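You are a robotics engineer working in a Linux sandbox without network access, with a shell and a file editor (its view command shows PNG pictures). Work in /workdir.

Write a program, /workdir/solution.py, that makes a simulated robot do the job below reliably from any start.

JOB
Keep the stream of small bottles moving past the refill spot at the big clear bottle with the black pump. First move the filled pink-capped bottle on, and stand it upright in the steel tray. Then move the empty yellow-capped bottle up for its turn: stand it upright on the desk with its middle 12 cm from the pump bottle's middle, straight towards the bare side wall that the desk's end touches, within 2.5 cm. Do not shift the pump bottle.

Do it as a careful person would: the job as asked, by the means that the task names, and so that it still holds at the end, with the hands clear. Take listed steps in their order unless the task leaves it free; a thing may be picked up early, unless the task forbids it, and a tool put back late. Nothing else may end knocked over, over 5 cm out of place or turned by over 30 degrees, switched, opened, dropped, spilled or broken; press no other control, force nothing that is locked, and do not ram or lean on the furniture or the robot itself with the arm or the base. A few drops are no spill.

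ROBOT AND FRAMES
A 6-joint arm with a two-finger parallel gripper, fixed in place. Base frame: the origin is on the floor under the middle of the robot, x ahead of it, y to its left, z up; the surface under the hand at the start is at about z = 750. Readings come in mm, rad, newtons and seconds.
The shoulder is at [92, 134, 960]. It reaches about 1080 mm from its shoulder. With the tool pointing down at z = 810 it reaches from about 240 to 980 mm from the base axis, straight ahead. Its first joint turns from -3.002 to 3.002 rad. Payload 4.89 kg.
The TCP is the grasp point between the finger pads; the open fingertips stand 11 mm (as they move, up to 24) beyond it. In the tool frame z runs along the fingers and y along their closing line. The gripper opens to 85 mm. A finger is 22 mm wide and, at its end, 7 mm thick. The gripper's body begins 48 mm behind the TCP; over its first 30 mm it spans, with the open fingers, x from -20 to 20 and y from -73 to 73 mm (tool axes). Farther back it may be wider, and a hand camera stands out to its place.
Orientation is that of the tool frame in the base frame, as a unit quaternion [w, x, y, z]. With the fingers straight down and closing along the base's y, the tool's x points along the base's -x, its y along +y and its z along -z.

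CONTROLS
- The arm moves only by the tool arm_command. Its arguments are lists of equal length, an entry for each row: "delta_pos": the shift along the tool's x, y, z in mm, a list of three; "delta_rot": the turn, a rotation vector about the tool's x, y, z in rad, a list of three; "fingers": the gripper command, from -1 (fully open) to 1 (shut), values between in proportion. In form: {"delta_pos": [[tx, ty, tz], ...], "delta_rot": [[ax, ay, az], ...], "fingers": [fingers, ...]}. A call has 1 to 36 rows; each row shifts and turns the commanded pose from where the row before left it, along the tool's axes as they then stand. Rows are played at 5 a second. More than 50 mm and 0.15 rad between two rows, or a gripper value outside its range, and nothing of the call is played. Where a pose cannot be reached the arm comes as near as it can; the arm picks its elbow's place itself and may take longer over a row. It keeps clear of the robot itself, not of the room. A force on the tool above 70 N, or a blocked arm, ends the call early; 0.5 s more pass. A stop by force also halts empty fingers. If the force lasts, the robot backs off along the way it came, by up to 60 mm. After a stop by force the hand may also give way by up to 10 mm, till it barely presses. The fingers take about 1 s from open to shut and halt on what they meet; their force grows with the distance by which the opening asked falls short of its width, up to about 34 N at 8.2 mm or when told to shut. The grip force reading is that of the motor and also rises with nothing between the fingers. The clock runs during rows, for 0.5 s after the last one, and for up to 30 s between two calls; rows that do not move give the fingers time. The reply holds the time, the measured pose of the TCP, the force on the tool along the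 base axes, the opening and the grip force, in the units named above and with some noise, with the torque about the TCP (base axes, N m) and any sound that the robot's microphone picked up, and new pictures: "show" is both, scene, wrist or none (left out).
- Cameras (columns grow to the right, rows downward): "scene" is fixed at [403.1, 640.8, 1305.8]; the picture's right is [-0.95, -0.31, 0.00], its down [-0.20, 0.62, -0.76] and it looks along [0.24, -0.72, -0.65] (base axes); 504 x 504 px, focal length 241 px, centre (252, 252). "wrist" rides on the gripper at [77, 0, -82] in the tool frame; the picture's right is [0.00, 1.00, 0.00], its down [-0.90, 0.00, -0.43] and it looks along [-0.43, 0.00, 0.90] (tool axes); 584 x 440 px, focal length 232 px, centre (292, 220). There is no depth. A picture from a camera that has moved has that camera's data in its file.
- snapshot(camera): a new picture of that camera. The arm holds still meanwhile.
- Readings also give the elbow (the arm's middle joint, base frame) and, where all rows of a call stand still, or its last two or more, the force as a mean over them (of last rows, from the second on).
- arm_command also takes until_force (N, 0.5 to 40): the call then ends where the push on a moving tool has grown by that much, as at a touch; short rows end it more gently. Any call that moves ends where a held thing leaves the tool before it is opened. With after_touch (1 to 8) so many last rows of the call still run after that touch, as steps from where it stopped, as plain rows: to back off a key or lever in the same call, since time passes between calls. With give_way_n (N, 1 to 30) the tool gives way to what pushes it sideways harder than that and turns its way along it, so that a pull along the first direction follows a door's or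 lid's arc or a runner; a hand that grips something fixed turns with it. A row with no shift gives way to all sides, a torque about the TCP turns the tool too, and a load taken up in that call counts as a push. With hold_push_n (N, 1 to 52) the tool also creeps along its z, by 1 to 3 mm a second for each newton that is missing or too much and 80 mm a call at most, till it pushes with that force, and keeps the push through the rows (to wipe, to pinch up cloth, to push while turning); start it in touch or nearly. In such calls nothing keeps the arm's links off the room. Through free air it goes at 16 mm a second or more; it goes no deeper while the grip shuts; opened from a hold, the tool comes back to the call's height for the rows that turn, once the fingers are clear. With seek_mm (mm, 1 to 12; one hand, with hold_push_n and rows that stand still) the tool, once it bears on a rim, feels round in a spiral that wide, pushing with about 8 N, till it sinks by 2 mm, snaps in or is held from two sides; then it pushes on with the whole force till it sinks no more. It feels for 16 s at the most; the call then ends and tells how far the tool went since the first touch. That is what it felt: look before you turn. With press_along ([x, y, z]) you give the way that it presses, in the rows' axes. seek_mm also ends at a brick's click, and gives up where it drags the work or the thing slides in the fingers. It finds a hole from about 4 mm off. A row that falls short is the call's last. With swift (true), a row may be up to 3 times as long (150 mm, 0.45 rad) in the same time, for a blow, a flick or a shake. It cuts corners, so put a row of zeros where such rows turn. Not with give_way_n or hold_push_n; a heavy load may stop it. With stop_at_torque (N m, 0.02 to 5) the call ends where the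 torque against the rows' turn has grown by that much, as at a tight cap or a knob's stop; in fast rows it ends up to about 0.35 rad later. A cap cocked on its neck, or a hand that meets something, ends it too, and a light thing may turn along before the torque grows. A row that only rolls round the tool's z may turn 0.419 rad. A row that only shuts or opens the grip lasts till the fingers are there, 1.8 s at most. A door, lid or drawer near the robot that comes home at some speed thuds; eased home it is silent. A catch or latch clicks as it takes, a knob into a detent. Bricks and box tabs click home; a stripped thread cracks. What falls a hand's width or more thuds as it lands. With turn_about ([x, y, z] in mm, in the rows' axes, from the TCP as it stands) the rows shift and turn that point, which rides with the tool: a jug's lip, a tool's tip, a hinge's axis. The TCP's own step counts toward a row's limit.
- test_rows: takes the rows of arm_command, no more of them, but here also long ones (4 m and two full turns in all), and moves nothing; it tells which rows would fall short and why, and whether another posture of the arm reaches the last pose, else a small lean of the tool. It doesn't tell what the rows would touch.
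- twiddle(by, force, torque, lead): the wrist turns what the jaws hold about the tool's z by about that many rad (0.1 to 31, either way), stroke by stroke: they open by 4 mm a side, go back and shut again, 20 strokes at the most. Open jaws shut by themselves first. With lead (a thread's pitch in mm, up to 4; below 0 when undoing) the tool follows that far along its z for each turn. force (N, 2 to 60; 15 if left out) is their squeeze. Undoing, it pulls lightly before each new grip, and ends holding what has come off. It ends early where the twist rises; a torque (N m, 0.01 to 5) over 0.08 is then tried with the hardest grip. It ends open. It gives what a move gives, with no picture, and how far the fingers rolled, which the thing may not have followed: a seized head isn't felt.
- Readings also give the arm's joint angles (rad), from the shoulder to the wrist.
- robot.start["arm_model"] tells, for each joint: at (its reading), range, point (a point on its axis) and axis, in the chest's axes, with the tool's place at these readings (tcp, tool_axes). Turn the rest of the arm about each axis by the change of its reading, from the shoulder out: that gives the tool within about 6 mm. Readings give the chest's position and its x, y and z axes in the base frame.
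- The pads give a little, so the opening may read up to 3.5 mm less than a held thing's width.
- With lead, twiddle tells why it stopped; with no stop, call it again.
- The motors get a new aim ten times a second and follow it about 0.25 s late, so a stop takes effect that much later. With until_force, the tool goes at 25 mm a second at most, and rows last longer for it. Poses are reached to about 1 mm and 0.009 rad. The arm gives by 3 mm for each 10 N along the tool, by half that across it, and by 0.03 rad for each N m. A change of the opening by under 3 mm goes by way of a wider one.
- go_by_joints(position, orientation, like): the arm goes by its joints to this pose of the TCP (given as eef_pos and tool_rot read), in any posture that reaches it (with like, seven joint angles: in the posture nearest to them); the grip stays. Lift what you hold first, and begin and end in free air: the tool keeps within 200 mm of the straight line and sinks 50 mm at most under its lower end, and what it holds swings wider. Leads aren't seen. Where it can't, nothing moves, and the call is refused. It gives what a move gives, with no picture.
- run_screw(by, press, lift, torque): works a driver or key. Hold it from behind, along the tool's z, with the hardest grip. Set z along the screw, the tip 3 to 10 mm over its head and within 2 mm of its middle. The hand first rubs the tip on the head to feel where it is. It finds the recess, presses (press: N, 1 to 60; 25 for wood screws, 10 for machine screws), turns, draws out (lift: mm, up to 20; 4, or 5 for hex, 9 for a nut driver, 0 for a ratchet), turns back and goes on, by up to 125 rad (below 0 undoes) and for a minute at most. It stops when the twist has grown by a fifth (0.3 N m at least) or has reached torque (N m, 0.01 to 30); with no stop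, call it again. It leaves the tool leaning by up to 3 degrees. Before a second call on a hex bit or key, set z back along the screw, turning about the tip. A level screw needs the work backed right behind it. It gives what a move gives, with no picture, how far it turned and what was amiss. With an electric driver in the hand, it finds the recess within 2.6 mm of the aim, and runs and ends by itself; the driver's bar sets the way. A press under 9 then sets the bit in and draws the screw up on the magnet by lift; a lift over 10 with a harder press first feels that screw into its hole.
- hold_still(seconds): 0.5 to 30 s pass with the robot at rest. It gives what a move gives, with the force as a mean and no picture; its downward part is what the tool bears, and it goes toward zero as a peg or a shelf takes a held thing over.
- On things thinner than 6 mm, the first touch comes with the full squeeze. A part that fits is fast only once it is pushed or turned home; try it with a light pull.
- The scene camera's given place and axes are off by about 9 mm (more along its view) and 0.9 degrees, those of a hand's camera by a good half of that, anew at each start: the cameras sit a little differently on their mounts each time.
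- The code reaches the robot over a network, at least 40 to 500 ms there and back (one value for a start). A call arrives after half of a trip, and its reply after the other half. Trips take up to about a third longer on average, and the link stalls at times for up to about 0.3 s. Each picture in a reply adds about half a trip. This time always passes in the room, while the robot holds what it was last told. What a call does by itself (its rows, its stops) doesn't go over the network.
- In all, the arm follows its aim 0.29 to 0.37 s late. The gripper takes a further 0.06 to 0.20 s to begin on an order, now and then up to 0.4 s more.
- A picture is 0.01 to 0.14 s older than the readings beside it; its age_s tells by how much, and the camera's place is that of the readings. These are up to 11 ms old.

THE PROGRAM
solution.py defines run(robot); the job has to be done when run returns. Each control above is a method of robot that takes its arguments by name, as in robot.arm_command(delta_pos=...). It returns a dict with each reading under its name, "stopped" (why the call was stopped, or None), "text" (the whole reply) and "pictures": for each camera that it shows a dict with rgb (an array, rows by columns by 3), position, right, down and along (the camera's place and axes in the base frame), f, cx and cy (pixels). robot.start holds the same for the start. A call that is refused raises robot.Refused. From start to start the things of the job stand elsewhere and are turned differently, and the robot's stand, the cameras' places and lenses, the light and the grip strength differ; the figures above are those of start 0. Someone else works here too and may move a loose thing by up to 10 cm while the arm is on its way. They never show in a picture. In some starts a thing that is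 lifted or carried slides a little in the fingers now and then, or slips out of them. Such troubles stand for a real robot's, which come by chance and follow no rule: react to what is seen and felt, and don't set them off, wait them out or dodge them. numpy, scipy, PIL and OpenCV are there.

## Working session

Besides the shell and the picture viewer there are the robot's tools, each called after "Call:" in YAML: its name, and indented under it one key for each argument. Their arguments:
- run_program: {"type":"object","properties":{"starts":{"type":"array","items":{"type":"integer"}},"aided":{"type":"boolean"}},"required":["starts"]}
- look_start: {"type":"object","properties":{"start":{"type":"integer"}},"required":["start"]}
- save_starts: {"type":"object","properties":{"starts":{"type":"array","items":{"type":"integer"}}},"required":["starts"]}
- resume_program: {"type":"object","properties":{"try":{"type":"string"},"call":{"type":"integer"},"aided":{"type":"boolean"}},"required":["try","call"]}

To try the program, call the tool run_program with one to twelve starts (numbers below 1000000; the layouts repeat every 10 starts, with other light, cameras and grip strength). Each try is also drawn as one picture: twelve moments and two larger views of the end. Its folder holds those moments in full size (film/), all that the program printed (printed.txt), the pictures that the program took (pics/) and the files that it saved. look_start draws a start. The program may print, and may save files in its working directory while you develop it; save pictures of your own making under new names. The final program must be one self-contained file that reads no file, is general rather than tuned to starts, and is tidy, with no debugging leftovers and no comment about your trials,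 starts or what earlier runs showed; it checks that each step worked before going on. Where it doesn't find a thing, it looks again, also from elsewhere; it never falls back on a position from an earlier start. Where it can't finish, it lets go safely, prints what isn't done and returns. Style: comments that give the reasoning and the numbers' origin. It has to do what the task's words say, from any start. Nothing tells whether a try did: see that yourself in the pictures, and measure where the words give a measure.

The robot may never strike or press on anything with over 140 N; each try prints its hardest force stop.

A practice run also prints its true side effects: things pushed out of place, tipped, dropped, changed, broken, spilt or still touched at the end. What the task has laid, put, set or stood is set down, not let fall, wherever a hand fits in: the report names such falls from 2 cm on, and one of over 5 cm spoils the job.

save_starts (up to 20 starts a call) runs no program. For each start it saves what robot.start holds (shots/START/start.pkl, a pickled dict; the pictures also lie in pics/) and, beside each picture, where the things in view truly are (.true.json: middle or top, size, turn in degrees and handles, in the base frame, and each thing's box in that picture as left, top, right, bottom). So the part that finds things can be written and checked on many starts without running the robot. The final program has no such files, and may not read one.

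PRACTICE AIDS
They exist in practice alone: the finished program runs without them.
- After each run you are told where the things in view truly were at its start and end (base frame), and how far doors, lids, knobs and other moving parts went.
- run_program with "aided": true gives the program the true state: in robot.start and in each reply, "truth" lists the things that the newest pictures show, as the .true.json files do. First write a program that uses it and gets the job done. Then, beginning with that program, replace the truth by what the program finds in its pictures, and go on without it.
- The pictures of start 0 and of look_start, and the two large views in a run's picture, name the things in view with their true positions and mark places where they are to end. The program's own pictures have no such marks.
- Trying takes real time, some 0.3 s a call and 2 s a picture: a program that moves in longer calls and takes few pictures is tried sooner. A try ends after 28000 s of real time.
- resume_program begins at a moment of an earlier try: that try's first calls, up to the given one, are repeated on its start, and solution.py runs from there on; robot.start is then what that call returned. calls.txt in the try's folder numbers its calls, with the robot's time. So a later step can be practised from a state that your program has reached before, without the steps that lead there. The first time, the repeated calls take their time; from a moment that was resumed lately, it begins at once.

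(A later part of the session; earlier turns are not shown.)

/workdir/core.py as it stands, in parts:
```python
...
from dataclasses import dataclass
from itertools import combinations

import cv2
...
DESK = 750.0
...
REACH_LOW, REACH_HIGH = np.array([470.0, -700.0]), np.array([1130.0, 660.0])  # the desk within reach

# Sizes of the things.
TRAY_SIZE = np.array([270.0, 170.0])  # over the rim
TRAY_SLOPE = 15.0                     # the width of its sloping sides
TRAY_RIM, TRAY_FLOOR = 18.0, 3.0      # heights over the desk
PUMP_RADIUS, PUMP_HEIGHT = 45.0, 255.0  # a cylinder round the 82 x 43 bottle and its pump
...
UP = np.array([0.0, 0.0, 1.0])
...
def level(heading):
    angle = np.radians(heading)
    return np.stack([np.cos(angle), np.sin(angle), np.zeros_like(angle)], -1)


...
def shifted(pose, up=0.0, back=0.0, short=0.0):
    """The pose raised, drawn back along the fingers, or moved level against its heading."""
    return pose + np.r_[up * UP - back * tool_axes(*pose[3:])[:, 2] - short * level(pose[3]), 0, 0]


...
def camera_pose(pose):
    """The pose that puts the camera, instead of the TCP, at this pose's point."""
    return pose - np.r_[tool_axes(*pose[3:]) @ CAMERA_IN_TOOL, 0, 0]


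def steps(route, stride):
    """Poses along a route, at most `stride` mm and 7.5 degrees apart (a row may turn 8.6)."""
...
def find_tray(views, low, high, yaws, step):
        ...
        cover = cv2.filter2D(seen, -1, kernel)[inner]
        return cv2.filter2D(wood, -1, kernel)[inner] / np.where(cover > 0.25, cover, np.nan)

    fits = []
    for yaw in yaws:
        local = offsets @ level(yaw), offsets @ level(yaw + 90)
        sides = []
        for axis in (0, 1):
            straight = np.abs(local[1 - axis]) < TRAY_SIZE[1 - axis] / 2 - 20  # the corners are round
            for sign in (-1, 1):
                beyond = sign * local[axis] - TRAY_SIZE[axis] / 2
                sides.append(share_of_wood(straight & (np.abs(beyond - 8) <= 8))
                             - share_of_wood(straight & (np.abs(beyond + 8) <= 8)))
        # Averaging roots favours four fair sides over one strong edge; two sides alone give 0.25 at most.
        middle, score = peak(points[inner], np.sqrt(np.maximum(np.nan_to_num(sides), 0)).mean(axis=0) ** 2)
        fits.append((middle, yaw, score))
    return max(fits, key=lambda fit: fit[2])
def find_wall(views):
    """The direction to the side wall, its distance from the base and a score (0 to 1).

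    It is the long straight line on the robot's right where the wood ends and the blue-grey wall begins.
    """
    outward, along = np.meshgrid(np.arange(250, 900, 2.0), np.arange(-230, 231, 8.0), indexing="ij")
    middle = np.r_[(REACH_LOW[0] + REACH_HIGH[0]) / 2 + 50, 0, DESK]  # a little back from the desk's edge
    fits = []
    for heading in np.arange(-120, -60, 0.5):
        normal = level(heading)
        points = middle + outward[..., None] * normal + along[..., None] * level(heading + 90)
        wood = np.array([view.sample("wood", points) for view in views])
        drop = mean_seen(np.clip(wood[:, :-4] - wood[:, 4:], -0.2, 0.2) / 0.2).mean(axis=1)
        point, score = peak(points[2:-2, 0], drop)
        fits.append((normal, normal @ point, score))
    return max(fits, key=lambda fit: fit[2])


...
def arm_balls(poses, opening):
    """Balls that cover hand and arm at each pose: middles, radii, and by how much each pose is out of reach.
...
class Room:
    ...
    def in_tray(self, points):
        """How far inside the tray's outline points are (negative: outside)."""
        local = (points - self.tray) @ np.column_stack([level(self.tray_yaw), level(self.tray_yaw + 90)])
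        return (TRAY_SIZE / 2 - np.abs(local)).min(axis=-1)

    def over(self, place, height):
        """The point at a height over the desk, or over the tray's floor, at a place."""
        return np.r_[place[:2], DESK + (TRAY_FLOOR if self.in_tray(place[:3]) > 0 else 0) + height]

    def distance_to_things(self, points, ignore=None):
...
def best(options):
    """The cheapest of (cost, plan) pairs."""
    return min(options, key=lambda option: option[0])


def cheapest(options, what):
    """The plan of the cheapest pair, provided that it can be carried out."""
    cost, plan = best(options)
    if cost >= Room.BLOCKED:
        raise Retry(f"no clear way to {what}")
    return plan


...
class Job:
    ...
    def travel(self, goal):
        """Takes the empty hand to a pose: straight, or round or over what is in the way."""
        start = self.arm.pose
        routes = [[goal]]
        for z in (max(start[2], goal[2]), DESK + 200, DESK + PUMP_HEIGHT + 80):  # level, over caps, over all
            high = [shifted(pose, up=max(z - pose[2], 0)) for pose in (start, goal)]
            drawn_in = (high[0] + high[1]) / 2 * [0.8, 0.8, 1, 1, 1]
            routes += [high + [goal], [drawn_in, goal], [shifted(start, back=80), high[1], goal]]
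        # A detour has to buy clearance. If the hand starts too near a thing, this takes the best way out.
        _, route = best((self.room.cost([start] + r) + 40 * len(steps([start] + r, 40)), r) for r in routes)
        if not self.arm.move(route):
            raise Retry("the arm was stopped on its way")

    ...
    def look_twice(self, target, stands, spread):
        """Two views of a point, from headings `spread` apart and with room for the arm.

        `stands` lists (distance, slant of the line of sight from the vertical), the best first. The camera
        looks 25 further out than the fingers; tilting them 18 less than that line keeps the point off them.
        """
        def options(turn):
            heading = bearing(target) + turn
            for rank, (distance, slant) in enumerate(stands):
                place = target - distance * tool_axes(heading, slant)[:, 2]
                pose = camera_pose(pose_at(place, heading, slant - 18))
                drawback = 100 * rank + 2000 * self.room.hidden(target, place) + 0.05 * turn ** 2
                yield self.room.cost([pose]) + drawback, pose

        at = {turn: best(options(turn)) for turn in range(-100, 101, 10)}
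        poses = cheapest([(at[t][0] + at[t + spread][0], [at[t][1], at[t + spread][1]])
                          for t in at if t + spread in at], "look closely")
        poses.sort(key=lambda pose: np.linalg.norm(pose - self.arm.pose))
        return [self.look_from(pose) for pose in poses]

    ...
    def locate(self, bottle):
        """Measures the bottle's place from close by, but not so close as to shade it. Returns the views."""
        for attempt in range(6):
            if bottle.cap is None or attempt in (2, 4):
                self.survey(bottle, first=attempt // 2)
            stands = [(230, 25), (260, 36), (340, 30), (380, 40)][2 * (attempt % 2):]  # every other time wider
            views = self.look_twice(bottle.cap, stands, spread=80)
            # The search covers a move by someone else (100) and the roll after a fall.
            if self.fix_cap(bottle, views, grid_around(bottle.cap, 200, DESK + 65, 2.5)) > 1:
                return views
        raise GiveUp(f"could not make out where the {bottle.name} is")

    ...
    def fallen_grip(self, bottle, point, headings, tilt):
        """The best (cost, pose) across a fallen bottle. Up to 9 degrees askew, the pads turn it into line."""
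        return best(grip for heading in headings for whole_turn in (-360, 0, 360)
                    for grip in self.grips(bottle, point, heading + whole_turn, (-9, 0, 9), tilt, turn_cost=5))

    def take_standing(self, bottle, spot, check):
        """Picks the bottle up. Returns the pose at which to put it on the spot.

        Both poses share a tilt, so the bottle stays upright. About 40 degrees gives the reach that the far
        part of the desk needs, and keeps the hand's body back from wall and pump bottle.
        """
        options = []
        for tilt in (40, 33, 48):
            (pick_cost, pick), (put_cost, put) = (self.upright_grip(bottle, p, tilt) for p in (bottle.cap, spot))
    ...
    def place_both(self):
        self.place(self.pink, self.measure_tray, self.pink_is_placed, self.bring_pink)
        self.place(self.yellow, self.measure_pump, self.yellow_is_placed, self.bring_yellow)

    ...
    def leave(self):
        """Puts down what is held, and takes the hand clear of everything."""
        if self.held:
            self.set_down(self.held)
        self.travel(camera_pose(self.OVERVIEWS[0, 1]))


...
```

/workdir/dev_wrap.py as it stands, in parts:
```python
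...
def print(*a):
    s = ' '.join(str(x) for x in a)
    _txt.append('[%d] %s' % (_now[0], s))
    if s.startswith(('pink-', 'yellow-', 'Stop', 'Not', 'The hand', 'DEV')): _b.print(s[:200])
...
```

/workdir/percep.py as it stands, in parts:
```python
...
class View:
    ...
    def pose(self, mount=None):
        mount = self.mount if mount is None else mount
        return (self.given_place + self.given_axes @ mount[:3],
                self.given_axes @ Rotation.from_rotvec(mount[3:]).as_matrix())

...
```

Call:
run_program:
  starts: [0,1,2,3,4,5,6,7,8,9]
  aided: true

```text
start 0: the program ran to its end; ended at 233 s after 114 calls; force stops 0; side effects: none; picture: runs/013_start0/film.png
truly, at the start (base frame, mm): pink-capped travel bottle middle [700.0, -111.0, 790.0], turned -90.0 degrees; steel tray top [800.0, 119.0, 753.0], turned -2.0 degrees; tall yellow-capped travel bottle middle [600.0, -497.0, 797.0], turned -79.0 degrees; desk top top [860.0, -20.0, 750.0], turned -90.0 degrees; lens solution bottle middle [858.0, -277.0, 856.0], turned -83.0 degrees; bottle cap middle [700.0, -111.0, 824.0], turned -90.0 degrees; steel tray middle [800.0, 119.0, 759.0], turned 0.0 degrees; pump head middle [858.0, -275.0, 998.0], slid to -0.0 (shut 0.0, open 13.0); screw pump middle [858.0, -277.0, 865.0], turned -83.0 degrees
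truly, at the end (base frame, mm): pink-capped travel bottle middle [804.0, 119.0, 794.0], turned -73.0 degrees; steel tray top [800.0, 119.0, 753.0], turned -2.0 degrees; tall yellow-capped travel bottle middle [858.0, -395.0, 797.0], turned 26.0 degrees; desk top top [860.0, -20.0, 750.0], turned -90.0 degrees; lens solution bottle middle [858.0, -277.0, 856.0], turned -83.0 degrees; pump head middle [858.0, -275.0, 998.0], slid to -0.0 (shut 0.0, open 13.0); screw pump middle [858.0, -277.0, 865.0], turned -83.0 degrees
truly, parts that move: pump head slides from 0 (shut) to 13 (open) mm: -0 at the start, -0 to -0 on the way, -0 at the end; pink flip lid turns from 0 (shut) to 150 (open) degrees: -0 at the start, -0 to -0 on the way, -0 at the end; yellow flip lid turns from 0 (shut) to 150 (open) degrees: -0 at the start, -0 to -0 on the way, -0 at the end
DEV stale after survey [-70.  44.] [-20. -82.] [-87.  22.] [-15.  92.]
DEV stale pink [31. 63.]
pink-capped bottle: it is not where it was
DEV stale tray [81.  3.]
DEV stale yellow [-21.  10.]
yellow-capped bottle: it is not where it was
DEV stale pump [13. 38.]
yellow-capped bottle: the pump bottle is not where it was

start 1: the program ran to its end; ended at 220 s after 119 calls; force stops 0; side effects: none; picture: runs/013_start1/film.png
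truly, at the start (base frame, mm): pink-capped travel bottle middle [728.0, 70.0, 790.0], turned -90.0 degrees; steel tray top [828.0, 300.0, 753.0], turned -2.0 degrees; tall yellow-capped travel bottle middle [697.0, -203.0, 797.0], turned 21.0 degrees; desk top top [960.0, -20.0, 750.0], turned -90.0 degrees; lens solution bottle middle [886.0, -96.0, 856.0], turned -83.0 degrees; pink flip lid middle [728.0, 70.0, 837.0], turned to -0.0 degrees (shut 0.0, open 150.0); bottle cap middle [728.0, 70.0, 824.0], turned -90.0 degrees
truly, at the end (base frame, mm): pink-capped travel bottle middle [825.0, 300.0, 794.0], turned -77.0 degrees; steel tray top [828.0, 300.0, 753.0], turned -2.0 degrees; tall yellow-capped travel bottle middle [888.0, -214.0, 797.0], turned 117.0 degrees; desk top top [960.0, -20.0, 750.0], turned -90.0 degrees; lens solution bottle middle [886.0, -96.0, 856.0], turned -83.0 degrees
truly, parts that move: pink flip lid turns from 0 (shut) to 150 (open) degrees: -0 at the start, -0 to -0 on the way, -0 at the end; yellow flip lid turns from 0 (shut) to 150 (open) degrees: -0 at the start, -0 to -0 on the way, -0 at the end; pump head slides from 0 (shut) to 13 (open) mm: -0 at the start, -0 to -0 on the way, -0 at the end
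DEV stale after survey [-77.  43.] [14. 85.] [-47.  88.] [59. 77.]
DEV stale pink [-52.  80.]
pink-capped bottle: it is not where it was
DEV stale tray [-41.  37.]
DEV stale yellow [-24.  33.]
yellow-capped bottle: it is not where it was
DEV stale pump [ 76. -58.]

start 2: the program ran to its end; ended at 196 s after 114 calls; force stops 0; side effects: none; picture: runs/013_start2/film.png
truly, at the start (base frame, mm): pink-capped travel bottle middle [750.0, 188.0, 790.0], turned -90.0 degrees; steel tray top [850.0, 418.0, 753.0], turned -2.0 degrees; tall yellow-capped travel bottle middle [688.0, -88.0, 797.0], turned 161.0 degrees; desk top top [910.0, 30.0, 750.0], turned -90.0 degrees; lens solution bottle middle [908.0, 22.0, 856.0], turned -83.0 degrees
truly, at the end (base frame, mm): pink-capped travel bottle middle [846.0, 416.0, 794.0], turned -84.0 degrees; steel tray top [850.0, 418.0, 753.0], turned -2.0 degrees; tall yellow-capped travel bottle middle [906.0, -97.0, 797.0], turned -166.0 degrees; desk top top [910.0, 30.0, 750.0], turned -90.0 degrees; lens solution bottle middle [908.0, 22.0, 856.0], turned -83.0 degrees
truly, parts that move: yellow flip lid turns from 0 (shut) to 150 (open) degrees: -0 at the start, -0 to -0 on the way, -0 at the end; pink flip lid turns from 0 (shut) to 150 (open) degrees: -0 at the start, -0 to -0 on the way, -0 at the end; pump head slides from 0 (shut) to 13 (open) mm: -0 at the start, -0 to -0 on the way, -0 at the end; top desk drawer slides from 0 (shut) to 390 (open) mm: 0 at the start, 0 to 0 on the way, 0 at the end; middle desk drawer slides from 0 (shut) to 390 (open) mm: 0 at the start, 0 to 0 on the way, 0 at the end
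DEV stale after survey [-71.  18.] [ 46. -54.] [ 69. -42.] [-83.  -5.]
DEV stale pink [-41.  12.]
pink-capped bottle: it is not where it was
DEV stale tray [ 11. -89.]
DEV stale yellow [  9. -30.]
yellow-capped bottle: it is not where it was
DEV stale pump [12. 34.]
yellow-capped bottle: the pump bottle is not where it was

start 3: the program ran to its end; ended at 179 s after 114 calls; force stops 0; side effects: none; picture: runs/013_start3/film.png
truly, at the start (base frame, mm): pink-capped travel bottle middle [782.0, 120.0, 790.0], turned -90.0 degrees; steel tray top [882.0, 350.0, 753.0], turned -2.0 degrees; tall yellow-capped travel bottle middle [653.0, -80.0, 797.0], turned 124.0 degrees; desk top top [910.0, 30.0, 750.0], turned -90.0 degrees; lens solution bottle middle [940.0, -46.0, 856.0], turned -83.0 degrees
truly, at the end (base frame, mm): pink-capped travel bottle middle [879.0, 341.0, 794.0], turned -82.0 degrees; steel tray top [882.0, 350.0, 753.0], turned -2.0 degrees; tall yellow-capped travel bottle middle [942.0, -164.0, 797.0], turned 164.0 degrees; desk top top [910.0, 30.0, 750.0], turned -90.0 degrees; lens solution bottle middle [940.0, -46.0, 856.0], turned -83.0 degrees
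truly, parts that move: yellow flip lid turns from 0 (shut) to 150 (open) degrees: -0 at the start, -0 to -0 on the way, -0 at the end; pink flip lid turns from 0 (shut) to 150 (open) degrees: -0 at the start, -0 to -0 on the way, -0 at the end; pump head slides from 0 (shut) to 13 (open) mm: -0 at the start, -0 to -0 on the way, -0 at the end
DEV stale after survey [-2. 94.] [-78. -24.] [82. 20.] [-82. -24.]
DEV stale pink [ 14. -13.]
pink-capped bottle: it is not where it was
DEV stale tray [-21. -70.]
DEV stale yellow [ 3. 10.]
yellow-capped bottle: it is not where it was
DEV stale pump [-86.  15.]
yellow-capped bottle: the pump bottle is not where it was

start 4: the program ran to its end; ended at 212 s after 114 calls; force stops 0; side effects: none; picture: runs/013_start4/film.png
truly, at the start (base frame, mm): pink-capped travel bottle middle [700.0, -93.0, 790.0], turned -90.0 degrees; steel tray top [800.0, 137.0, 753.0], turned -2.0 degrees; tall yellow-capped travel bottle middle [584.0, -384.0, 797.0], turned -13.0 degrees; desk top top [860.0, -20.0, 750.0], turned -90.0 degrees; lens solution bottle middle [858.0, -259.0, 856.0], turned -83.0 degrees; steel tray middle [800.0, 137.0, 759.0], turned 0.0 degrees
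truly, at the end (base frame, mm): pink-capped travel bottle middle [788.0, 148.0, 794.0], turned -77.0 degrees; steel tray top [800.0, 137.0, 753.0], turned -2.0 degrees; tall yellow-capped travel bottle middle [859.0, -380.0, 797.0], turned 53.0 degrees; desk top top [860.0, -20.0, 750.0], turned -90.0 degrees; lens solution bottle middle [858.0, -259.0, 856.0], turned -83.0 degrees; pump head middle [858.0, -257.0, 998.0], slid to -0.0 (shut 0.0, open 13.0); screw pump middle [858.0, -259.0, 865.0], turned -83.0 degrees
truly, parts that move: pink flip lid turns from 0 (shut) to 150 (open) degrees: -0 at the start, -0 to -0 on the way, -0 at the end; yellow flip lid turns from 0 (shut) to 150 (open) degrees: -0 at the start, -0 to -0 on the way, -0 at the end; pump head slides from 0 (shut) to 13 (open) mm: -0 at the start, -0 to -0 on the way, -0 at the end
DEV stale after survey [ -8. -76.] [-63.  33.] [-99.   6.] [-31. -73.]
DEV stale pink [ 13. -80.]
pink-capped bottle: it is not where it was
DEV stale tray [-64. -70.]
DEV stale yellow [-51.  38.]
yellow-capped bottle: it is not where it was
DEV stale pump [-8. 30.]
yellow-capped bottle: the pump bottle is not where it was

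start 5: the program ran to its end; ended at 176 s after 114 calls; force stops 0; side effects: none; picture: runs/013_start5/film.png
truly, at the start (base frame, mm): pink-capped travel bottle middle [814.0, 120.0, 790.0], turned -90.0 degrees; steel tray top [914.0, 350.0, 753.0], turned -2.0 degrees; tall yellow-capped travel bottle middle [743.0, -220.0, 797.0], turned 61.0 degrees; desk top top [910.0, 30.0, 750.0], turned -90.0 degrees; lens solution bottle middle [972.0, -46.0, 856.0], turned -83.0 degrees; yellow flip lid middle [743.0, -220.0, 850.0], turned to -0.0 degrees (shut 0.0, open 150.0); bottle cap middle [743.0, -220.0, 837.0], turned 61.0 degrees
truly, at the end (base frame, mm): pink-capped travel bottle middle [911.0, 345.0, 794.0], turned -81.0 degrees; steel tray top [914.0, 350.0, 753.0], turned -2.0 degrees; tall yellow-capped travel bottle middle [972.0, -169.0, 797.0], turned 106.0 degrees; desk top top [910.0, 30.0, 750.0], turned -90.0 degrees; lens solution bottle middle [972.0, -46.0, 856.0], turned -83.0 degrees
truly, parts that move: yellow flip lid turns from 0 (shut) to 150 (open) degrees: -0 at the start, -0 to -0 on the way, -0 at the end; pink flip lid turns from 0 (shut) to 150 (open) degrees: -0 at the start, -0 to -0 on the way, -0 at the end; pump head slides from 0 (shut) to 13 (open) mm: -0 at the start, -0 to -0 on the way, -0 at the end; top desk drawer slides from 0 (shut) to 390 (open) mm: 0 at the start, 0 to 0 on the way, 0 at the end
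DEV stale after survey [-63. -61.] [  4. -86.] [-21.  78.] [18. 68.]
DEV stale pink [-26.  30.]
pink-capped bottle: it is not where it was
DEV stale tray [ 42. -42.]
DEV stale yellow [32. -5.]
yellow-capped bottle: it is not where it was
DEV stale pump [-42.   7.]
yellow-capped bottle: the pump bottle is not where it was

start 6: the program ran to its end; ended at 187 s after 118 calls; force stops 0; side effects: none; picture: runs/013_start6/film.png
truly, at the start (base frame, mm): pink-capped travel bottle middle [750.0, 87.0, 790.0], turned -90.0 degrees; steel tray top [850.0, 317.0, 753.0], turned -2.0 degrees; tall yellow-capped travel bottle middle [699.0, -253.0, 797.0], turned 162.0 degrees; desk top top [910.0, -70.0, 750.0], turned -90.0 degrees; lens solution bottle middle [908.0, -79.0, 856.0], turned -83.0 degrees; pink flip lid middle [750.0, 87.0, 837.0], turned to -0.0 degrees (shut 0.0, open 150.0); bottle cap middle [750.0, 87.0, 824.0], turned -90.0 degrees; screw pump middle [908.0, -79.0, 865.0], turned -83.0 degrees; yellow flip lid middle [699.0, -253.0, 850.0], turned to -0.0 degrees (shut 0.0, open 150.0); bottle cap middle [699.0, -253.0, 837.0], turned 162.0 degrees; steel tray middle [850.0, 317.0, 759.0], turned 0.0 degrees
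truly, at the end (base frame, mm): pink-capped travel bottle middle [839.0, 328.0, 794.0], turned -80.0 degrees; steel tray top [850.0, 317.0, 753.0], turned -2.0 degrees; tall yellow-capped travel bottle middle [909.0, -199.0, 797.0], turned -146.0 degrees; desk top top [910.0, -70.0, 750.0], turned -90.0 degrees; lens solution bottle middle [908.0, -79.0, 856.0], turned -83.0 degrees
truly, parts that move: pink flip lid turns from 0 (shut) to 150 (open) degrees: -0 at the start, -0 to -0 on the way, -0 at the end; yellow flip lid turns from 0 (shut) to 150 (open) degrees: -0 at the start, -0 to -0 on the way, -0 at the end; pump head slides from 0 (shut) to 13 (open) mm: -0 at the start, -0 to -0 on the way, -0 at the end; top desk drawer slides from 0 (shut) to 390 (open) mm: 0 at the start, 0 to 0 on the way, 0 at the end; middle desk drawer slides from 0 (shut) to 390 (open) mm: 0 at the start, 0 to 0 on the way, 0 at the end
DEV stale after survey [ 4. 88.] [ 56. -72.] [-64.  57.] [-47.  55.]
DEV stale pink [47. 33.]
pink-capped bottle: it is not where it was
DEV stale tray [ 74. -52.]
DEV stale yellow [22. -6.]
yellow-capped bottle: it is not where it was
DEV stale pump [ 42. -16.]
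yellow-capped bottle: the pump bottle is not where it was

start 7: the program ran to its end; ended at 197 s after 115 calls; force stops 0; side effects: none; picture: runs/013_start7/film.png
truly, at the start (base frame, mm): pink-capped travel bottle middle [800.0, -104.0, 790.0], turned -90.0 degrees; steel tray top [900.0, 126.0, 753.0], turned -2.0 degrees; tall yellow-capped travel bottle middle [696.0, -291.0, 797.0], turned 42.0 degrees; desk top top [960.0, -20.0, 750.0], turned -90.0 degrees; lens solution bottle middle [958.0, -270.0, 856.0], turned -83.0 degrees; yellow flip lid middle [696.0, -291.0, 850.0], turned to -0.0 degrees (shut 0.0, open 150.0); bottle cap middle [696.0, -291.0, 837.0], turned 42.0 degrees; pink flip lid middle [800.0, -104.0, 837.0], turned to -0.0 degrees (shut 0.0, open 150.0); bottle cap middle [800.0, -104.0, 824.0], turned -90.0 degrees; screw pump middle [958.0, -270.0, 865.0], turned -83.0 degrees
truly, at the end (base frame, mm): pink-capped travel bottle middle [898.0, 124.0, 794.0], turned -69.0 degrees; steel tray top [900.0, 126.0, 753.0], turned -2.0 degrees; tall yellow-capped travel bottle middle [959.0, -388.0, 797.0], turned 68.0 degrees; desk top top [960.0, -20.0, 750.0], turned -90.0 degrees; lens solution bottle middle [958.0, -270.0, 856.0], turned -83.0 degrees
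truly, parts that move: yellow flip lid turns from 0 (shut) to 150 (open) degrees: -0 at the start, -0 to -0 on the way, -0 at the end; pink flip lid turns from 0 (shut) to 150 (open) degrees: -0 at the start, -0 to -0 on the way, -0 at the end; pump head slides from 0 (shut) to 13 (open) mm: -0 at the start, -0 to -0 on the way, -0 at the end
DEV stale after survey [63. 54.] [-51. -79.] [-10.  79.] [ 95. -14.]
DEV stale pink [-18. -39.]
pink-capped bottle: it is not where it was
DEV stale tray [-9. 75.]
DEV stale yellow [ 57. -25.]
yellow-capped bottle: it is not where it was
DEV stale pump [27. 19.]

start 8: the program ran to its end; ended at 195 s after 115 calls; force stops 0; side effects: none; picture: runs/013_start8/film.png
truly, at the start (base frame, mm): pink-capped travel bottle middle [700.0, 80.0, 790.0], turned -90.0 degrees; steel tray top [800.0, 310.0, 753.0], turned -2.0 degrees; tall yellow-capped travel bottle middle [663.0, -371.0, 797.0], turned 3.0 degrees; desk top top [860.0, 30.0, 750.0], turned -90.0 degrees; lens solution bottle middle [858.0, -86.0, 856.0], turned -83.0 degrees; yellow flip lid middle [663.0, -371.0, 850.0], turned to -0.0 degrees (shut 0.0, open 150.0); bottle cap middle [663.0, -371.0, 837.0], turned 3.0 degrees
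truly, at the end (base frame, mm): pink-capped travel bottle middle [745.0, 331.0, 794.0], turned -80.0 degrees; steel tray top [800.0, 310.0, 753.0], turned -2.0 degrees; tall yellow-capped travel bottle middle [858.0, -207.0, 797.0], turned 61.0 degrees; desk top top [860.0, 30.0, 750.0], turned -90.0 degrees; lens solution bottle middle [858.0, -86.0, 856.0], turned -83.0 degrees; pump head middle [858.0, -84.0, 998.0], slid to -0.0 (shut 0.0, open 13.0)
truly, parts that move: yellow flip lid turns from 0 (shut) to 150 (open) degrees: -0 at the start, -0 to -0 on the way, -0 at the end; pump head slides from 0 (shut) to 13 (open) mm: -0 at the start, -0 to -0 on the way, -0 at the end; pink flip lid turns from 0 (shut) to 150 (open) degrees: -0 at the start, -0 to -0 on the way, -0 at the end; top desk drawer slides from 0 (shut) to 390 (open) mm: 0 at the start, 0 to 0 on the way, 0 at the end
DEV stale after survey [-70.  51.] [-41.  62.] [ 69. -26.] [-59. -79.]
DEV stale pink [ 18. -70.]
pink-capped bottle: it is not where it was
DEV stale tray [-52.  23.]
DEV stale yellow [-11. -83.]
yellow-capped bottle: it is not where it was
DEV stale pump [37.  3.]

start 9: the program ran to its end; ended at 189 s after 114 calls; force stops 0; side effects: none; picture: runs/013_start9/film.png
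truly, at the start (base frame, mm): pink-capped travel bottle middle [832.0, 20.0, 790.0], turned -90.0 degrees; steel tray top [932.0, 250.0, 753.0], turned -2.0 degrees; tall yellow-capped travel bottle middle [778.0, -419.0, 797.0], turned -121.0 degrees; desk top top [960.0, -70.0, 750.0], turned -90.0 degrees; lens solution bottle middle [990.0, -146.0, 856.0], turned -83.0 degrees; pink flip lid middle [832.0, 20.0, 837.0], turned to -0.0 degrees (shut 0.0, open 150.0); bottle cap middle [832.0, 20.0, 824.0], turned -90.0 degrees
truly, at the end (base frame, mm): pink-capped travel bottle middle [930.0, 250.0, 794.0], turned -79.0 degrees; steel tray top [932.0, 250.0, 753.0], turned -2.0 degrees; tall yellow-capped travel bottle middle [990.0, -266.0, 797.0], turned -72.0 degrees; desk top top [960.0, -70.0, 750.0], turned -90.0 degrees; lens solution bottle middle [990.0, -146.0, 856.0], turned -83.0 degrees
truly, parts that move: pink flip lid turns from 0 (shut) to 150 (open) degrees: -0 at the start, -0 to -0 on the way, -0 at the end; pump head slides from 0 (shut) to 13 (open) mm: -0 at the start, -0 to -0 on the way, -0 at the end; yellow flip lid turns from 0 (shut) to 150 (open) degrees: -0 at the start, -0 to -0 on the way, -0 at the end; top desk drawer slides from 0 (shut) to 390 (open) mm: 0 at the start, 0 to 0 on the way, 0 at the end
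DEV stale after survey [-84. -49.] [ 47. -81.] [ 25. -81.] [75. -3.]
DEV stale pink [ 23. -12.]
pink-capped bottle: it is not where it was
DEV stale tray [-52.  57.]
DEV stale yellow [ -6. -86.]
yellow-capped bottle: it is not where it was
DEV stale pump [ 8. 39.]
yellow-capped bottle: the pump bottle is not where it was
```

```bash
cd /workdir && cp core.py core_v3.py && python - <<'EOF'
s=open('core.py').read()
def rep(a,b):
    global s
    assert s.count(a)==1,(s.count(a),a)
    s=s.replace(a,b)
rep('''# Sizes of the things.
TRAY_SIZE = np.array([270.0, 170.0])  # over the rim
TRAY_SLOPE = 15.0                     # the width of its sloping sides
''','''# The things' own sizes, as their pictures give them.
TRAY_SIZE = np.array([270.0, 170.0])  # over the rim
TRAY_CORNER = 20.0                    # the radius of its corners
TRAY_SLOPE = 15.0                     # the width of its sloping sides
''')
rep('''TRAY_SIZE[1 - axis] / 2 - 20  # the corners are round''','''TRAY_SIZE[1 - axis] / 2 - TRAY_CORNER''')
rep('''        return (TRAY_SIZE / 2 - np.abs(local)).min(axis=-1)
''','''        beyond = np.abs(local) - (TRAY_SIZE / 2 - TRAY_CORNER)  # past the centres of the corners' arcs
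        return TRAY_CORNER - np.linalg.norm(beyond.clip(0), axis=-1) - np.minimum(beyond.max(axis=-1), 0)
''')
rep('''    middle = np.r_[(REACH_LOW[0] + REACH_HIGH[0]) / 2 + 50, 0, DESK]  # a little back from the desk's edge
''','''    middle = np.array([850.0, 0.0, DESK])  # 230 either way from here is clear of desk edge and curtain
''')
rep('''        """The best (cost, pose) across a fallen bottle. Up to 9 degrees askew, the pads turn it into line."""
        return best(grip for heading in headings for whole_turn in (-360, 0, 360)
                    for grip in self.grips(bottle, point, heading + whole_turn, (-9, 0, 9), tilt, turn_cost=5))
''','''        """The best (cost, pose) across a fallen bottle.

        To get a finger past the tray's rim, the hand may be 9 degrees askew or 7 aside: the opening
        leaves that much room, and the closing pads roll the bottle into line.
        """
        options = []
        for heading, whole_turn, aside in product(headings, (-360, 0, 360), (-7, 0, 7)):
            grips = self.grips(bottle, point + aside * level(heading + 90), heading + whole_turn,
                               (-9, 0, 9), tilt, turn_cost=5)
            options += [(cost + 10 * aside ** 2, pose) for cost, pose in grips]
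        return best(options)
''')
rep('from itertools import combinations\n','from itertools import combinations, product\n')
open('core.py','w').write(s)
EOF
cat > dev_plan.py <<'EOF'
import numpy as np, core, sys
from core import *
np.set_printoptions(precision=0,suppress=True,linewidth=200)
class FakeArm:
    def __init__(s,job): s.pose=np.array([560,18,1017,0,0.]); s.width=85; s.job=job; s.worst=(1e9,None); s.ex=0
    def move(s,route,stride=40,**o):
        P=steps([s.pose]+list(route),20)
        if o: P=P[:1]; P[0,2]=s.job.room.over(P[0],s.job.held.grip_height)[2]
        m,r,ex=arm_balls(P,s.width); j=s.job
        gap=(j.room.distance_to_things(m,j.cur if j.near else None)-r).min()
        if gap<s.worst[0]: s.worst=(gap,P[-1])
        s.ex=max(s.ex,ex.max()); s.pose=P[-1]; return True
    def open_to(s,w): s.width=w if w else s.job.cur.diameter
    def look(s): return None
class J(Job):
    def __init__(s,pump,yellow,wall):
        class R: start=None
        super().__init__(R); s.arm=FakeArm(s); s.near=False; s.cur=None
        r=s.room; r.pump=np.r_[pump,750.]; r.tray=np.r_[pump+[-58,396],768.]; r.tray_yaw=0; r.wall_normal=np.array([0,-1,0.]); r.wall_distance=wall
        s.pink.cap=np.r_[pump+[-158,166],826.]; s.yellow.cap=np.r_[yellow,839.]; s.surveyed=True
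        s.arm.pose=camera_pose(s.OVERVIEWS[0,2])
    def fix_cap(s,b,*a): s.cur=b; return 2
    def update_tray(s,v): return True
    def cap_stayed(s,b): s.near=True; return True
    def let_go(s,b): super().let_go(b); s.near=False
    def measure_pump(s):
        s.look_twice(s.room.pump+225*UP,[(300,68),(360,64)],spread=50); return s.room.pump+120*s.room.wall_normal
rng=np.random.default_rng(int(sys.argv[1]))
bad=0
for i in range(int(sys.argv[2])):
    pump=np.array([rng.uniform(800,1060),rng.uniform(-340,80)]); wall=max(rng.uniform(480,620),-pump[1]+200)
    while True:
        y=np.array([rng.uniform(540,880),rng.uniform(-wall+40,pump[1]-20)])
        if np.linalg.norm(y-pump)>130: break
    j=J(pump,y,wall); msgs=[]
    core.print=lambda *a:msgs.append(a[0])
    try: j.place_both(); j.leave()
    except Exception as e: msgs.append(repr(e))
    if msgs or j.arm.worst[0]<12 or j.arm.ex>0:
        bad+=1; print(pump,y,round(wall),'r goal %.0f tray %.0f'%(np.hypot(*(pump-[0,120])),np.hypot(*j.room.tray[:2])),'gap %.0f'%j.arm.worst[0],j.arm.worst[1],'ex %.0f'%j.arm.ex,sorted(set(msgs)))
print('bad',bad)
EOF
time python dev_plan.py 0 120 | cut -c1-220
```

```text
[ 966. -227.] [ 546. -284.] 486 r goal 1026 tray 923 gap 4 [ 912. -356.  995.   10.   18.] ex 0 []
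[1012. -339.] [ 551. -413.] 600 r goal 1111 tray 956 gap 5 [1012. -459.  835.   -9.   48.] ex 0 ["GiveUp('the yellow-capped bottle is not seen in place after 8 tries')", 'yellow-capped bottle: no clear way to look closel
[1031.   52.] [ 734. -322.] 530 r goal 1033 tray 1072 gap 54 [830. 207. 891.  14.  40.] ex 0 ["GiveUp('the pink-capped bottle is not seen in place after 8 tries')", 'pink-capped bottle: no clear way to look closely']
[1028. -315.] [ 591. -419.] 527 r goal 1116 tray 973 gap 1 [1028. -435.  835.  -13.   48.] ex 0 ["GiveUp('the yellow-capped bottle is not seen in place after 8 tries')", 'yellow-capped bottle: no clear way to look closel
[1007. -243.] [ 678. -411.] 487 r goal 1071 tray 961 gap 7 [1007. -363.  835.   -5.   40.] ex 0 ["GiveUp('the yellow-capped bottle is not seen in place after 8 tries')", 'yellow-capped bottle: no clear way to look closel
[1045. -187.] [ 754. -225.] 495 r goal 1089 tray 1009 gap 18 [ 989. -320.  879.   14.   40.] ex 0 ["GiveUp('the yellow-capped bottle is not seen in place after 8 tries')", 'yellow-capped bottle: no clear way to look clos
[1059.   59.] [ 798. -234.] 544 r goal 1061 tray 1099 gap 54 [857. 214. 891.  14.  40.] ex 0 ["GiveUp('the pink-capped bottle is not seen in place after 8 tries')", 'pink-capped bottle: no clear way to look closely']
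[1042. -292.] [ 855. -319.] 582 r goal 1121 tray 990 gap 54 [ 840. -119.  891.   -8.   40.] ex 0 ["GiveUp('the yellow-capped bottle is not seen in place after 8 tries')", 'yellow-capped bottle: no clear way to move it']
[1053.   34.] [ 703. -423.] 595 r goal 1056 tray 1084 gap 54 [851. 190. 891.  13.  40.] ex 0 ["GiveUp('the pink-capped bottle is not seen in place after 8 tries')", 'pink-capped bottle: no clear way to look closely']
[1042. -323.] [ 749. -537.] 582 r goal 1132 tray 987 gap 35 [ 686. -492. 1069.  -36.   12.] ex 0 ["GiveUp('the yellow-capped bottle is not seen in place after 8 tries')", 'yellow-capped bottle: no clear way to move it']
[ 987. -333.] [ 714. -367.] 586 r goal 1086 tray 931 gap 12 [ 987. -453.  835.    0.   40.] ex 0 ["GiveUp('the yellow-capped bottle is not seen in place after 8 tries')", 'yellow-capped bottle: no clear way to look close
[1051. -104.] [ 622. -163.] 516 r goal 1075 tray 1035 gap 41 [1000. -251.  879.   28.   40.] ex 0 ["GiveUp('the yellow-capped bottle is not seen in place after 8 tries')", 'yellow-capped bottle: no clear way to look clos
[ 859. -288.] [ 739. -385.] 520 r goal 951 tray 808 gap 12 [ 859. -408.  835.   -0.   40.] ex 0 []
[1021. -279.] [ 849. -488.] 537 r goal 1096 tray 970 gap 4 [ 709. -464. 1083.  -10.   22.] ex 0 ["GiveUp('the yellow-capped bottle is not seen in place after 8 tries')", 'yellow-capped bottle: no clear way to look closel
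[1059. -207.] [ 839. -272.] 506 r goal 1108 tray 1018 gap 19 [1059. -327.  835.    3.   48.] ex 0 ["GiveUp('the yellow-capped bottle is not seen in place after 8 tries')", 'yellow-capped bottle: no clear way to look clos
[1050. -310.] [ 793. -478.] 550 r goal 1135 tray 996 gap 43 [ 747. -450.  995.  -31.   18.] ex 0 ["GiveUp('the yellow-capped bottle is not seen in place after 8 tries')", 'yellow-capped bottle: no clear way to move it']
[ 901. -314.] [ 570. -459.] 582 r goal 1000 tray 847 gap 7 [ 851. -456.  995.   24.   18.] ex 0 []
[ 833. -309.] [ 709. -446.] 509 r goal 937 tray 780 gap 2 [ 833. -429.  835.  -12.   48.] ex 0 []
[1005. -301.] [ 607. -359.] 561 r goal 1090 tray 952 gap 15 [1005. -421.  835.    2.   40.] ex 0 ["GiveUp('the yellow-capped bottle is not seen in place after 8 tries')", 'yellow-capped bottle: no clear way to look close
[1055.   69.] [796.   1.] 551 r goal 1056 tray 1100 gap 54 [853. 224. 891.  15.  40.] ex 0 ["GiveUp('the pink-capped bottle is not seen in place after 8 tries')", 'pink-capped bottle: no clear way to look closely']
[ 948. -301.] [ 565. -412.] 535 r goal 1037 tray 895 gap 3 [ 807. -436. 1083.    6.   22.] ex 0 []
[1059. -193.] [ 673. -275.] 504 r goal 1104 tray 1022 gap 26 [1059. -313.  835.    9.   48.] ex 0 ["GiveUp('the yellow-capped bottle is not seen in place after 8 tries')", 'yellow-capped bottle: no clear way to look clos
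[ 981. -283.] [ 783. -321.] 524 r goal 1060 tray 930 gap 10 [ 981. -403.  835.   -2.   40.] ex 0 ["GiveUp('the yellow-capped bottle is not seen in place after 8 tries')", 'yellow-capped bottle: no clear way to look close
[ 867. -309.] [ 737. -443.] 509 r goal 967 tray 813 gap 1 [ 867. -429.  835.  -11.   40.] ex 0 []
[1054. -295.] [ 674. -460.] 543 r goal 1132 tray 1001 gap 39 [ 677. -449.  975. -104.    7.] ex 0 ["GiveUp('the yellow-capped bottle is not seen in place after 8 tries')", 'yellow-capped bottle: no clear way to move it']
[1012. -249.] [ 727. -416.] 491 r goal 1077 tray 965 gap 7 [1012. -369.  835.   -5.   40.] ex 0 ["GiveUp('the yellow-capped bottle is not seen in place after 8 tries')", 'yellow-capped bottle: no clear way to look closel
[1019. -306.] [ 860. -501.] 603 r goal 1105 tray 965 gap 18 [1019. -426.  835.    2.   48.] ex 0 ["GiveUp('the yellow-capped bottle is not seen in place after 8 tries')", 'yellow-capped bottle: no clear way to look close
[ 949. -280.] [ 688. -334.] 482 r goal 1030 tray 899 gap 48 [ 677. -336.  975.   14.    7.] ex 0 ["GiveUp('the yellow-capped bottle is not seen in place after 8 tries')", 'yellow-capped bottle: no clear way to move it']
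[ 839. -289.] [ 722. -427.] 491 r goal 933 tray 788 gap 1 [ 839. -409.  835.  -11.   40.] ex 0 []
[1010. -331.] [ 701. -462.] 532 r goal 1106 tray 954 gap 46 [ 656. -432.  995.  -33.   18.] ex 0 ["GiveUp('the yellow-capped bottle is not seen in place after 8 tries')", 'yellow-capped bottle: no clear way to move it']
[ 893. -246.] [ 855. -391.] 519 r goal 965 tray 848 gap -5 [ 888. -357.  975.  -62.    7.] ex 0 []
[1031. -228.] [ 785. -311.] 481 r goal 1089 tray 988 gap 8 [1031. -348.  835.   -4.   40.] ex 0 ["GiveUp('the yellow-capped bottle is not seen in place after 8 tries')", 'yellow-capped bottle: no clear way to look closel
bad 32
real	3m56.602s
user	3m53.544s
sys	0m0.548s
```

```bash
cd /workdir && python - <<'EOF'
s=open('core.py').read()
def rep(a,b):
    global s
    assert s.count(a)==1,(s.count(a),a)
    s=s.replace(a,b)
rep('''        poses = cheapest([(at[t][0] + at[t + spread][0], [at[t][1], at[t + spread][1]])
                          for t in at if t + spread in at], "look closely")
''','''        # Far out or by the wall the arm cannot get that far round. Views 30 apart still give the depth.
        poses = cheapest([(at[a][0] + at[b][0] + 100 * (spread - (b - a)), [at[a][1], at[b][1]])
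                          for a, b in combinations(at, 2) if 30 <= b - a <= spread], "look closely")
''')
rep('''            stands = [(230, 25), (260, 36), (340, 30), (380, 40)][2 * (attempt % 2):]  # every other time wider
            views = self.look_twice(bottle.cap, stands, spread=80)
''','''            near, wide = [(230, 25), (260, 36)], [(340, 30), (380, 40), (340, 52)]
            views = self.look_twice(bottle.cap, wide if attempt % 2 else near + wide, spread=80)
''')
open('core.py','w').write(s)
s=open('dev_plan.py').read()
s=s.replace("rng=np.random.default_rng(int(sys.argv[1]))","if __name__!='__main__': sys.argv=[0,0,0]\nrng=np.random.default_rng(int(sys.argv[1]))")
s=s.replace("s.ex=max(s.ex,ex.max());","s.ex=max(s.ex,ex.max()); s.log=getattr(s,'log',[])+[(gap,s.pose,np.array(route))];")
open('dev_plan.py','w').write(s)
EOF
nproc; (python dev_plan.py 0 60 > /tmp/p0.txt &  python dev_plan.py 1 60 > /tmp/p1.txt; wait); cut -c1-90,165-260 /tmp/p0.txt /tmp/p1.txt
python - <<'EOF'
import sys; sys.path.insert(0,'/workdir')
from dev_plan import *
j=J(np.array([893,-246.]),np.array([855,-391.]),519); j.place_both()
for g,p,r in j.arm.log:
    if g<20: print(round(g),p,'->',*r)
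EOF
```

```text
2
[1012. -339.] [ 551. -413.] 600 r goal 1111 tray 956 gap 5 [1012. -459.  835.   -9.   48.]
[1028. -315.] [ 591. -419.] 527 r goal 1116 tray 973 gap 1 [1028. -435.  835.  -13.   48.]
[1007. -243.] [ 678. -411.] 487 r goal 1071 tray 961 gap 7 [1007. -363.  835.   -5.   40.]
[1042. -292.] [ 855. -319.] 582 r goal 1121 tray 990 gap 54 [ 840. -119.  891.   -8.   40.es')", 'yellow-capped bottle: no clear way to move it']
[1042. -323.] [ 749. -537.] 582 r goal 1132 tray 987 gap 35 [ 686. -492. 1069.  -36.   12.es')", 'yellow-capped bottle: no clear way to move it']
[ 859. -288.] [ 739. -385.] 520 r goal 951 tray 808 gap -5 [ 482.    0. 1211.    0.   42.]
[1021. -279.] [ 849. -488.] 537 r goal 1096 tray 970 gap 11 [1021. -399.  835.   -1.   40.
[1050. -310.] [ 793. -478.] 550 r goal 1135 tray 996 gap 43 [ 747. -450.  995.  -31.   18.es')", 'yellow-capped bottle: no clear way to move it']
[ 833. -309.] [ 709. -446.] 509 r goal 937 tray 780 gap 2 [ 833. -429.  835.  -12.   48.] 
[ 948. -301.] [ 565. -412.] 535 r goal 1037 tray 895 gap 8 [ 948. -421.  835.   -4.   40.]
bad 10
[ 903. -338.] [ 683. -483.] 538 r goal 1012 tray 847 gap 0 [ 903. -458.  835.  -12.   40.]
[ 924. -286.] [ 731. -407.] 511 r goal 1009 tray 873 gap 3 [ 924. -406.  835.   -9.   40.]
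[ 835. -321.] [ 605. -406.] 521 r goal 944 tray 781 gap 1 [ 835. -441.  835.  -13.   48.] 
[ 962. -291.] [ 698. -443.] 496 r goal 1046 tray 910 gap 1 [ 962. -411.  835.  -13.   48.]
[ 996. -313.] [ 634. -395.] 513 r goal 1086 tray 942 gap 40 [ 624. -397.  975.    8.    7.es')", 'yellow-capped bottle: no clear way to move it']
bad 5
bad 0
-5 [ 777. -128. 1094.  -45.   50.] -> [ 666. -194. 1094.  -54.   28.] [ 888. -356.  975.  -62.    7.]
13 [ 888. -356.  975.  -62.    7.] -> [ 841. -383.  995.   18.   18.]
```

```bash
cd /workdir && python - <<'EOF'
import sys; sys.path.insert(0,'/workdir')
from dev_plan import *
for a,b,c in (([893,-246.],[855,-391.],519),([859,-288.],[739,-385.],520)):
    j=J(np.array(a),np.array(b),c); y0=j.yellow.cap.copy(); j.place_both(); j.leave()
    for g,p,r in j.arm.log:
        if g<5:
            print(round(g),p,'->',*r)
            P=steps([p]+list(r),20); m,rad,ex=arm_balls(P,85)
            G=j.room.distance_to_things(m)-rad
            for k in range(len(P)): print('   ',P[k],G[k].argmin(),round(G[k].min()),m[k,G[k].argmin()])
EOF
```

```text
bad 0
-5 [ 777. -128. 1094.  -45.   50.] -> [ 666. -194. 1094.  -54.   28.] [ 888. -356.  975.  -62.    7.]
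    [ 761. -137. 1094.  -47.   47.] 4 136 [ 799. -110. 1088.]
    [ 745. -147. 1094.  -48.   44.] 4 137 [ 783. -120. 1088.]
    [ 729. -156. 1094.  -49.   41.] 4 140 [ 768. -130. 1088.]
    [ 713. -166. 1094.  -50.   38.] 4 144 [ 752. -140. 1087.]
    [ 697. -175. 1094.  -51.   35.] 4 150 [ 737. -150. 1087.]
    [ 682. -184. 1094.  -53.   32.] 4 158 [ 721. -159. 1087.]
    [ 666. -194. 1094.  -54.   28.] 4 166 [ 706. -169. 1087.]
    [ 681. -205. 1086.  -54.   27.] 4 147 [ 721. -180. 1079.]
    [ 695. -215. 1078.  -55.   26.] 4 127 [ 736. -192. 1071.]
    [ 710. -226. 1070.  -56.   24.] 4 108 [ 750. -203. 1063.]
    [ 725. -237. 1062.  -56.   23.] 4 89 [ 765. -214. 1055.]
    [ 740. -248. 1054.  -57.   21.] 4 70 [ 780. -225. 1047.]
    [ 755. -259. 1046.  -57.   20.] 4 52 [ 795. -236. 1039.]
    [ 769. -270. 1038.  -58.   18.] 4 35 [ 810. -247. 1031.]
    [ 784. -281. 1031.  -58.   17.] 4 19 [ 825. -258. 1023.]
    [ 799. -291. 1023.  -59.   16.] 4 5 [ 840. -269. 1015.]
    [ 814. -302. 1015.  -59.   14.] 4 -4 [ 855. -280. 1007.]
    [ 829. -313. 1007.  -60.   13.] 4 -5 [ 870. -291.  999.]
    [ 844. -324.  999.  -61.   11.] 5 -1 [ 884. -298. 1013.]
    [ 858. -335.  991.  -61.   10.] 5 7 [ 900. -309. 1005.]
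    [ 873. -346.  983.  -62.    8.] 6 18 [ 920. -314. 1019.]
    [ 888. -356.  975.  -62.    7.] 12 22 [ 848. -280. 1047.]
```

```bash
cd /workdir && python - <<'EOF'
s=open('core.py').read()
def rep(a,b):
    global s
    assert s.count(a)==1,(s.count(a),a)
    s=s.replace(a,b)
rep('''        for z in (max(start[2], goal[2]), DESK + 200, DESK + PUMP_HEIGHT + 80):  # level, over caps, over all
''','''        # Level, over the caps, just over the pump (far out the arm gets no higher), or well over it.
        for z in (max(start[2], goal[2]), DESK + 200, DESK + PUMP_HEIGHT + 40, DESK + PUMP_HEIGHT + 80):
''')
open('core.py','w').write(s)
EOF
(python dev_plan.py 0 70 > /tmp/p0.txt &  python dev_plan.py 2 70 > /tmp/p1.txt; wait); cut -c1-96,165-260 /tmp/p0.txt /tmp/p1.txt
python - <<'EOF'
import sys; sys.path.insert(0,'/workdir')
from dev_plan import *
j=J(np.array([893,-246.]),np.array([855,-391.]),519); j.place_both()
for g,p,r in j.arm.log:
    if g<20: print(round(g),p,'->',*r)
EOF
```

```text
[1012. -339.] [ 551. -413.] 600 r goal 1111 tray 956 gap 5 [1012. -459.  835.   -9.   48.] ex 0 
[1028. -315.] [ 591. -419.] 527 r goal 1116 tray 973 gap 1 [1028. -435.  835.  -13.   48.] ex 0 
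[1007. -243.] [ 678. -411.] 487 r goal 1071 tray 961 gap 7 [1007. -363.  835.   -5.   40.] ex 0 
[1042. -292.] [ 855. -319.] 582 r goal 1121 tray 990 gap 54 [ 840. -119.  891.   -8.   40.] ex 0es')", 'yellow-capped bottle: no clear way to move it']
[1042. -323.] [ 749. -537.] 582 r goal 1132 tray 987 gap 35 [ 686. -492. 1069.  -36.   12.] ex 0es')", 'yellow-capped bottle: no clear way to move it']
[ 859. -288.] [ 739. -385.] 520 r goal 951 tray 808 gap -5 [ 482.    0. 1211.    0.   42.] ex 0 
[1021. -279.] [ 849. -488.] 537 r goal 1096 tray 970 gap 11 [1021. -399.  835.   -1.   40.] ex 0
[1050. -310.] [ 793. -478.] 550 r goal 1135 tray 996 gap 43 [ 747. -450.  995.  -31.   18.] ex 0es')", 'yellow-capped bottle: no clear way to move it']
[ 833. -309.] [ 709. -446.] 509 r goal 937 tray 780 gap 2 [ 833. -429.  835.  -12.   48.] ex 0 [
[ 948. -301.] [ 565. -412.] 535 r goal 1037 tray 895 gap 8 [ 948. -421.  835.   -4.   40.] ex 0 
[ 981. -283.] [ 783. -321.] 524 r goal 1060 tray 930 gap 10 [ 981. -403.  835.   -2.   40.] ex 0
bad 11
[ 989. -261.] [ 633. -338.] 488 r goal 1060 tray 941 gap 1 [ 989. -381.  835.  -11.   40.] ex 0 
[1017. -298.] [ 706. -388.] 543 r goal 1099 tray 964 gap 4 [1017. -418.  835.   -7.   40.] ex 0 
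[1050. -315.] [ 731. -367.] 515 r goal 1137 tray 995 gap 47 [ 721. -370.  975.   13.    7.] ex 0es')", 'yellow-capped bottle: no clear way to move it']
[ 960. -304.] [ 751. -417.] 516 r goal 1049 tray 907 gap 1 [ 960. -424.  835.   -9.   40.] ex 0 
[ 875. -296.] [ 610. -420.] 496 r goal 969 tray 823 gap 2 [ 875. -416.  835.  -10.   40.] ex 0 [
[ 851. -312.] [ 867. -553.] 596 r goal 954 tray 797 gap 6 [ 867. -553.  810.  -58.   40.] ex 0 [
[ 862. -308.] [ 554. -393.] 584 r goal 962 tray 809 gap -10 [ 857. -418.  975.  -66.    7.] ex 0
[ 991. -229.] [ 843. -257.] 482 r goal 1050 tray 948 gap 7 [ 991. -349.  835.   -4.   40.] ex 0 
[ 913. -243.] [ 597. -382.] 489 r goal 983 tray 869 gap 10 [ 913. -363.  835.   -2.   40.] ex 0 
[ 823. -277.] [ 623. -368.] 486 r goal 914 tray 774 gap 1 [ 823. -397.  835.  -11.   40.] ex 0 [
[ 863. -317.] [ 764. -468.] 546 r goal 967 tray 809 gap 10 [ 863. -437.  835.   -2.   40.] ex 0 
bad 11
bad 0
-5 [ 777. -128. 1094.  -45.   50.] -> [ 666. -194. 1094.  -54.   28.] [ 888. -356.  975.  -62.    7.]
13 [ 888. -356.  975.  -62.    7.] -> [ 841. -383.  995.   18.   18.]
```

```bash
cd /workdir && python - <<'EOF'
import sys; sys.path.insert(0,'/workdir')
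from dev_plan import *
for a,b,c in (([893,-246.],[855,-391.],519),([859,-288.],[739,-385.],520),([862,-308.],[554,-393.],584)):
    j=J(np.array(a),np.array(b),c); j.place_both(); j.leave()
    for g,start,r in j.arm.log:
        if g<2:
            goal=r[-1]; print('CASE',round(g),start,'->',*r)
            for z in (max(start[2], goal[2]), 1045, 1085):
                high = [shifted(pose, up=max(z - pose[2], 0)) for pose in (start, goal)]
                drawn_in = (high[0] + high[1]) / 2 * [0.8, 0.8, 1, 1, 1]
                for rr in [high + [goal], [drawn_in, goal], [shifted(start, back=80), high[1], goal]]:
                    P=steps([start]+list(rr),20); m,rad,ex=arm_balls(P,85)
                    G=j.room.distance_to_things(m)-rad
                    k=np.unravel_index(G.argmin(),G.shape)
                    print('   ',z.round() if hasattr(z,'round') else z,'gap',G.min().round(),'ball',k[1],m[k],'ex',ex.max().round(),P[ex.argmax()])
EOF
```

```text
bad 0
CASE -5 [ 777. -128. 1094.  -45.   50.] -> [ 666. -194. 1094.  -54.   28.] [ 888. -356.  975.  -62.    7.]
    1094.0 gap 22.0 ball 12 [ 848. -280. 1047.] ex 43.0 [ 888. -356. 1094.  -62.    7.]
    1094.0 gap -5.0 ball 4 [ 870. -291.  999.] ex 0.0 [ 761. -137. 1094.  -47.   47.]
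    1094.0 gap 22.0 ball 12 [ 848. -280. 1047.] ex 43.0 [ 888. -356. 1094.  -62.    7.]
    1045 gap 22.0 ball 12 [ 848. -280. 1047.] ex 23.0 [ 888. -356. 1045.  -62.    7.]
    1045 gap -5.0 ball 4 [ 870. -291.  993.] ex 0.0 [ 761. -137. 1090.  -47.   47.]
    1045 gap 22.0 ball 12 [ 848. -280. 1047.] ex 23.0 [ 888. -356. 1045.  -62.    7.]
    1085 gap 22.0 ball 12 [ 848. -280. 1047.] ex 39.0 [ 888. -356. 1085.  -62.    7.]
    1085 gap -5.0 ball 4 [ 870. -291.  998.] ex 0.0 [ 761. -137. 1093.  -47.   47.]
    1085 gap 22.0 ball 12 [ 848. -280. 1047.] ex 39.0 [ 888. -356. 1085.  -62.    7.]
CASE -11 [ 755. -182. 1094.  -50.   50.] -> [ 645. -240. 1094.  -58.   28.] [ 858. -418.  975.  -66.    7.]
    1094.0 gap 21.0 ball 12 [ 823. -339. 1047.] ex 42.0 [ 858. -418. 1094.  -66.    7.]
    1094.0 gap -11.0 ball 4 [ 834. -344. 1005.] ex 0.0 [ 739. -190. 1094.  -51.   47.]
    1094.0 gap 21.0 ball 12 [ 823. -339. 1047.] ex 42.0 [ 858. -418. 1094.  -66.    7.]
    1045 gap 21.0 ball 12 [ 823. -339. 1047.] ex 22.0 [ 858. -418. 1045.  -66.    7.]
    1045 gap -10.0 ball 4 [ 829. -340.  999.] ex 0.0 [ 739. -190. 1090.  -51.   47.]
    1045 gap 21.0 ball 12 [ 823. -339. 1047.] ex 22.0 [ 858. -418. 1045.  -66.    7.]
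    1085 gap 21.0 ball 12 [ 823. -339. 1047.] ex 38.0 [ 858. -418. 1085.  -66.    7.]
    1085 gap -11.0 ball 4 [ 834. -344. 1003.] ex 0.0 [ 739. -190. 1093.  -51.   47.]
    1085 gap 21.0 ball 12 [ 823. -339. 1047.] ex 38.0 [ 858. -418. 1085.  -66.    7.]
```

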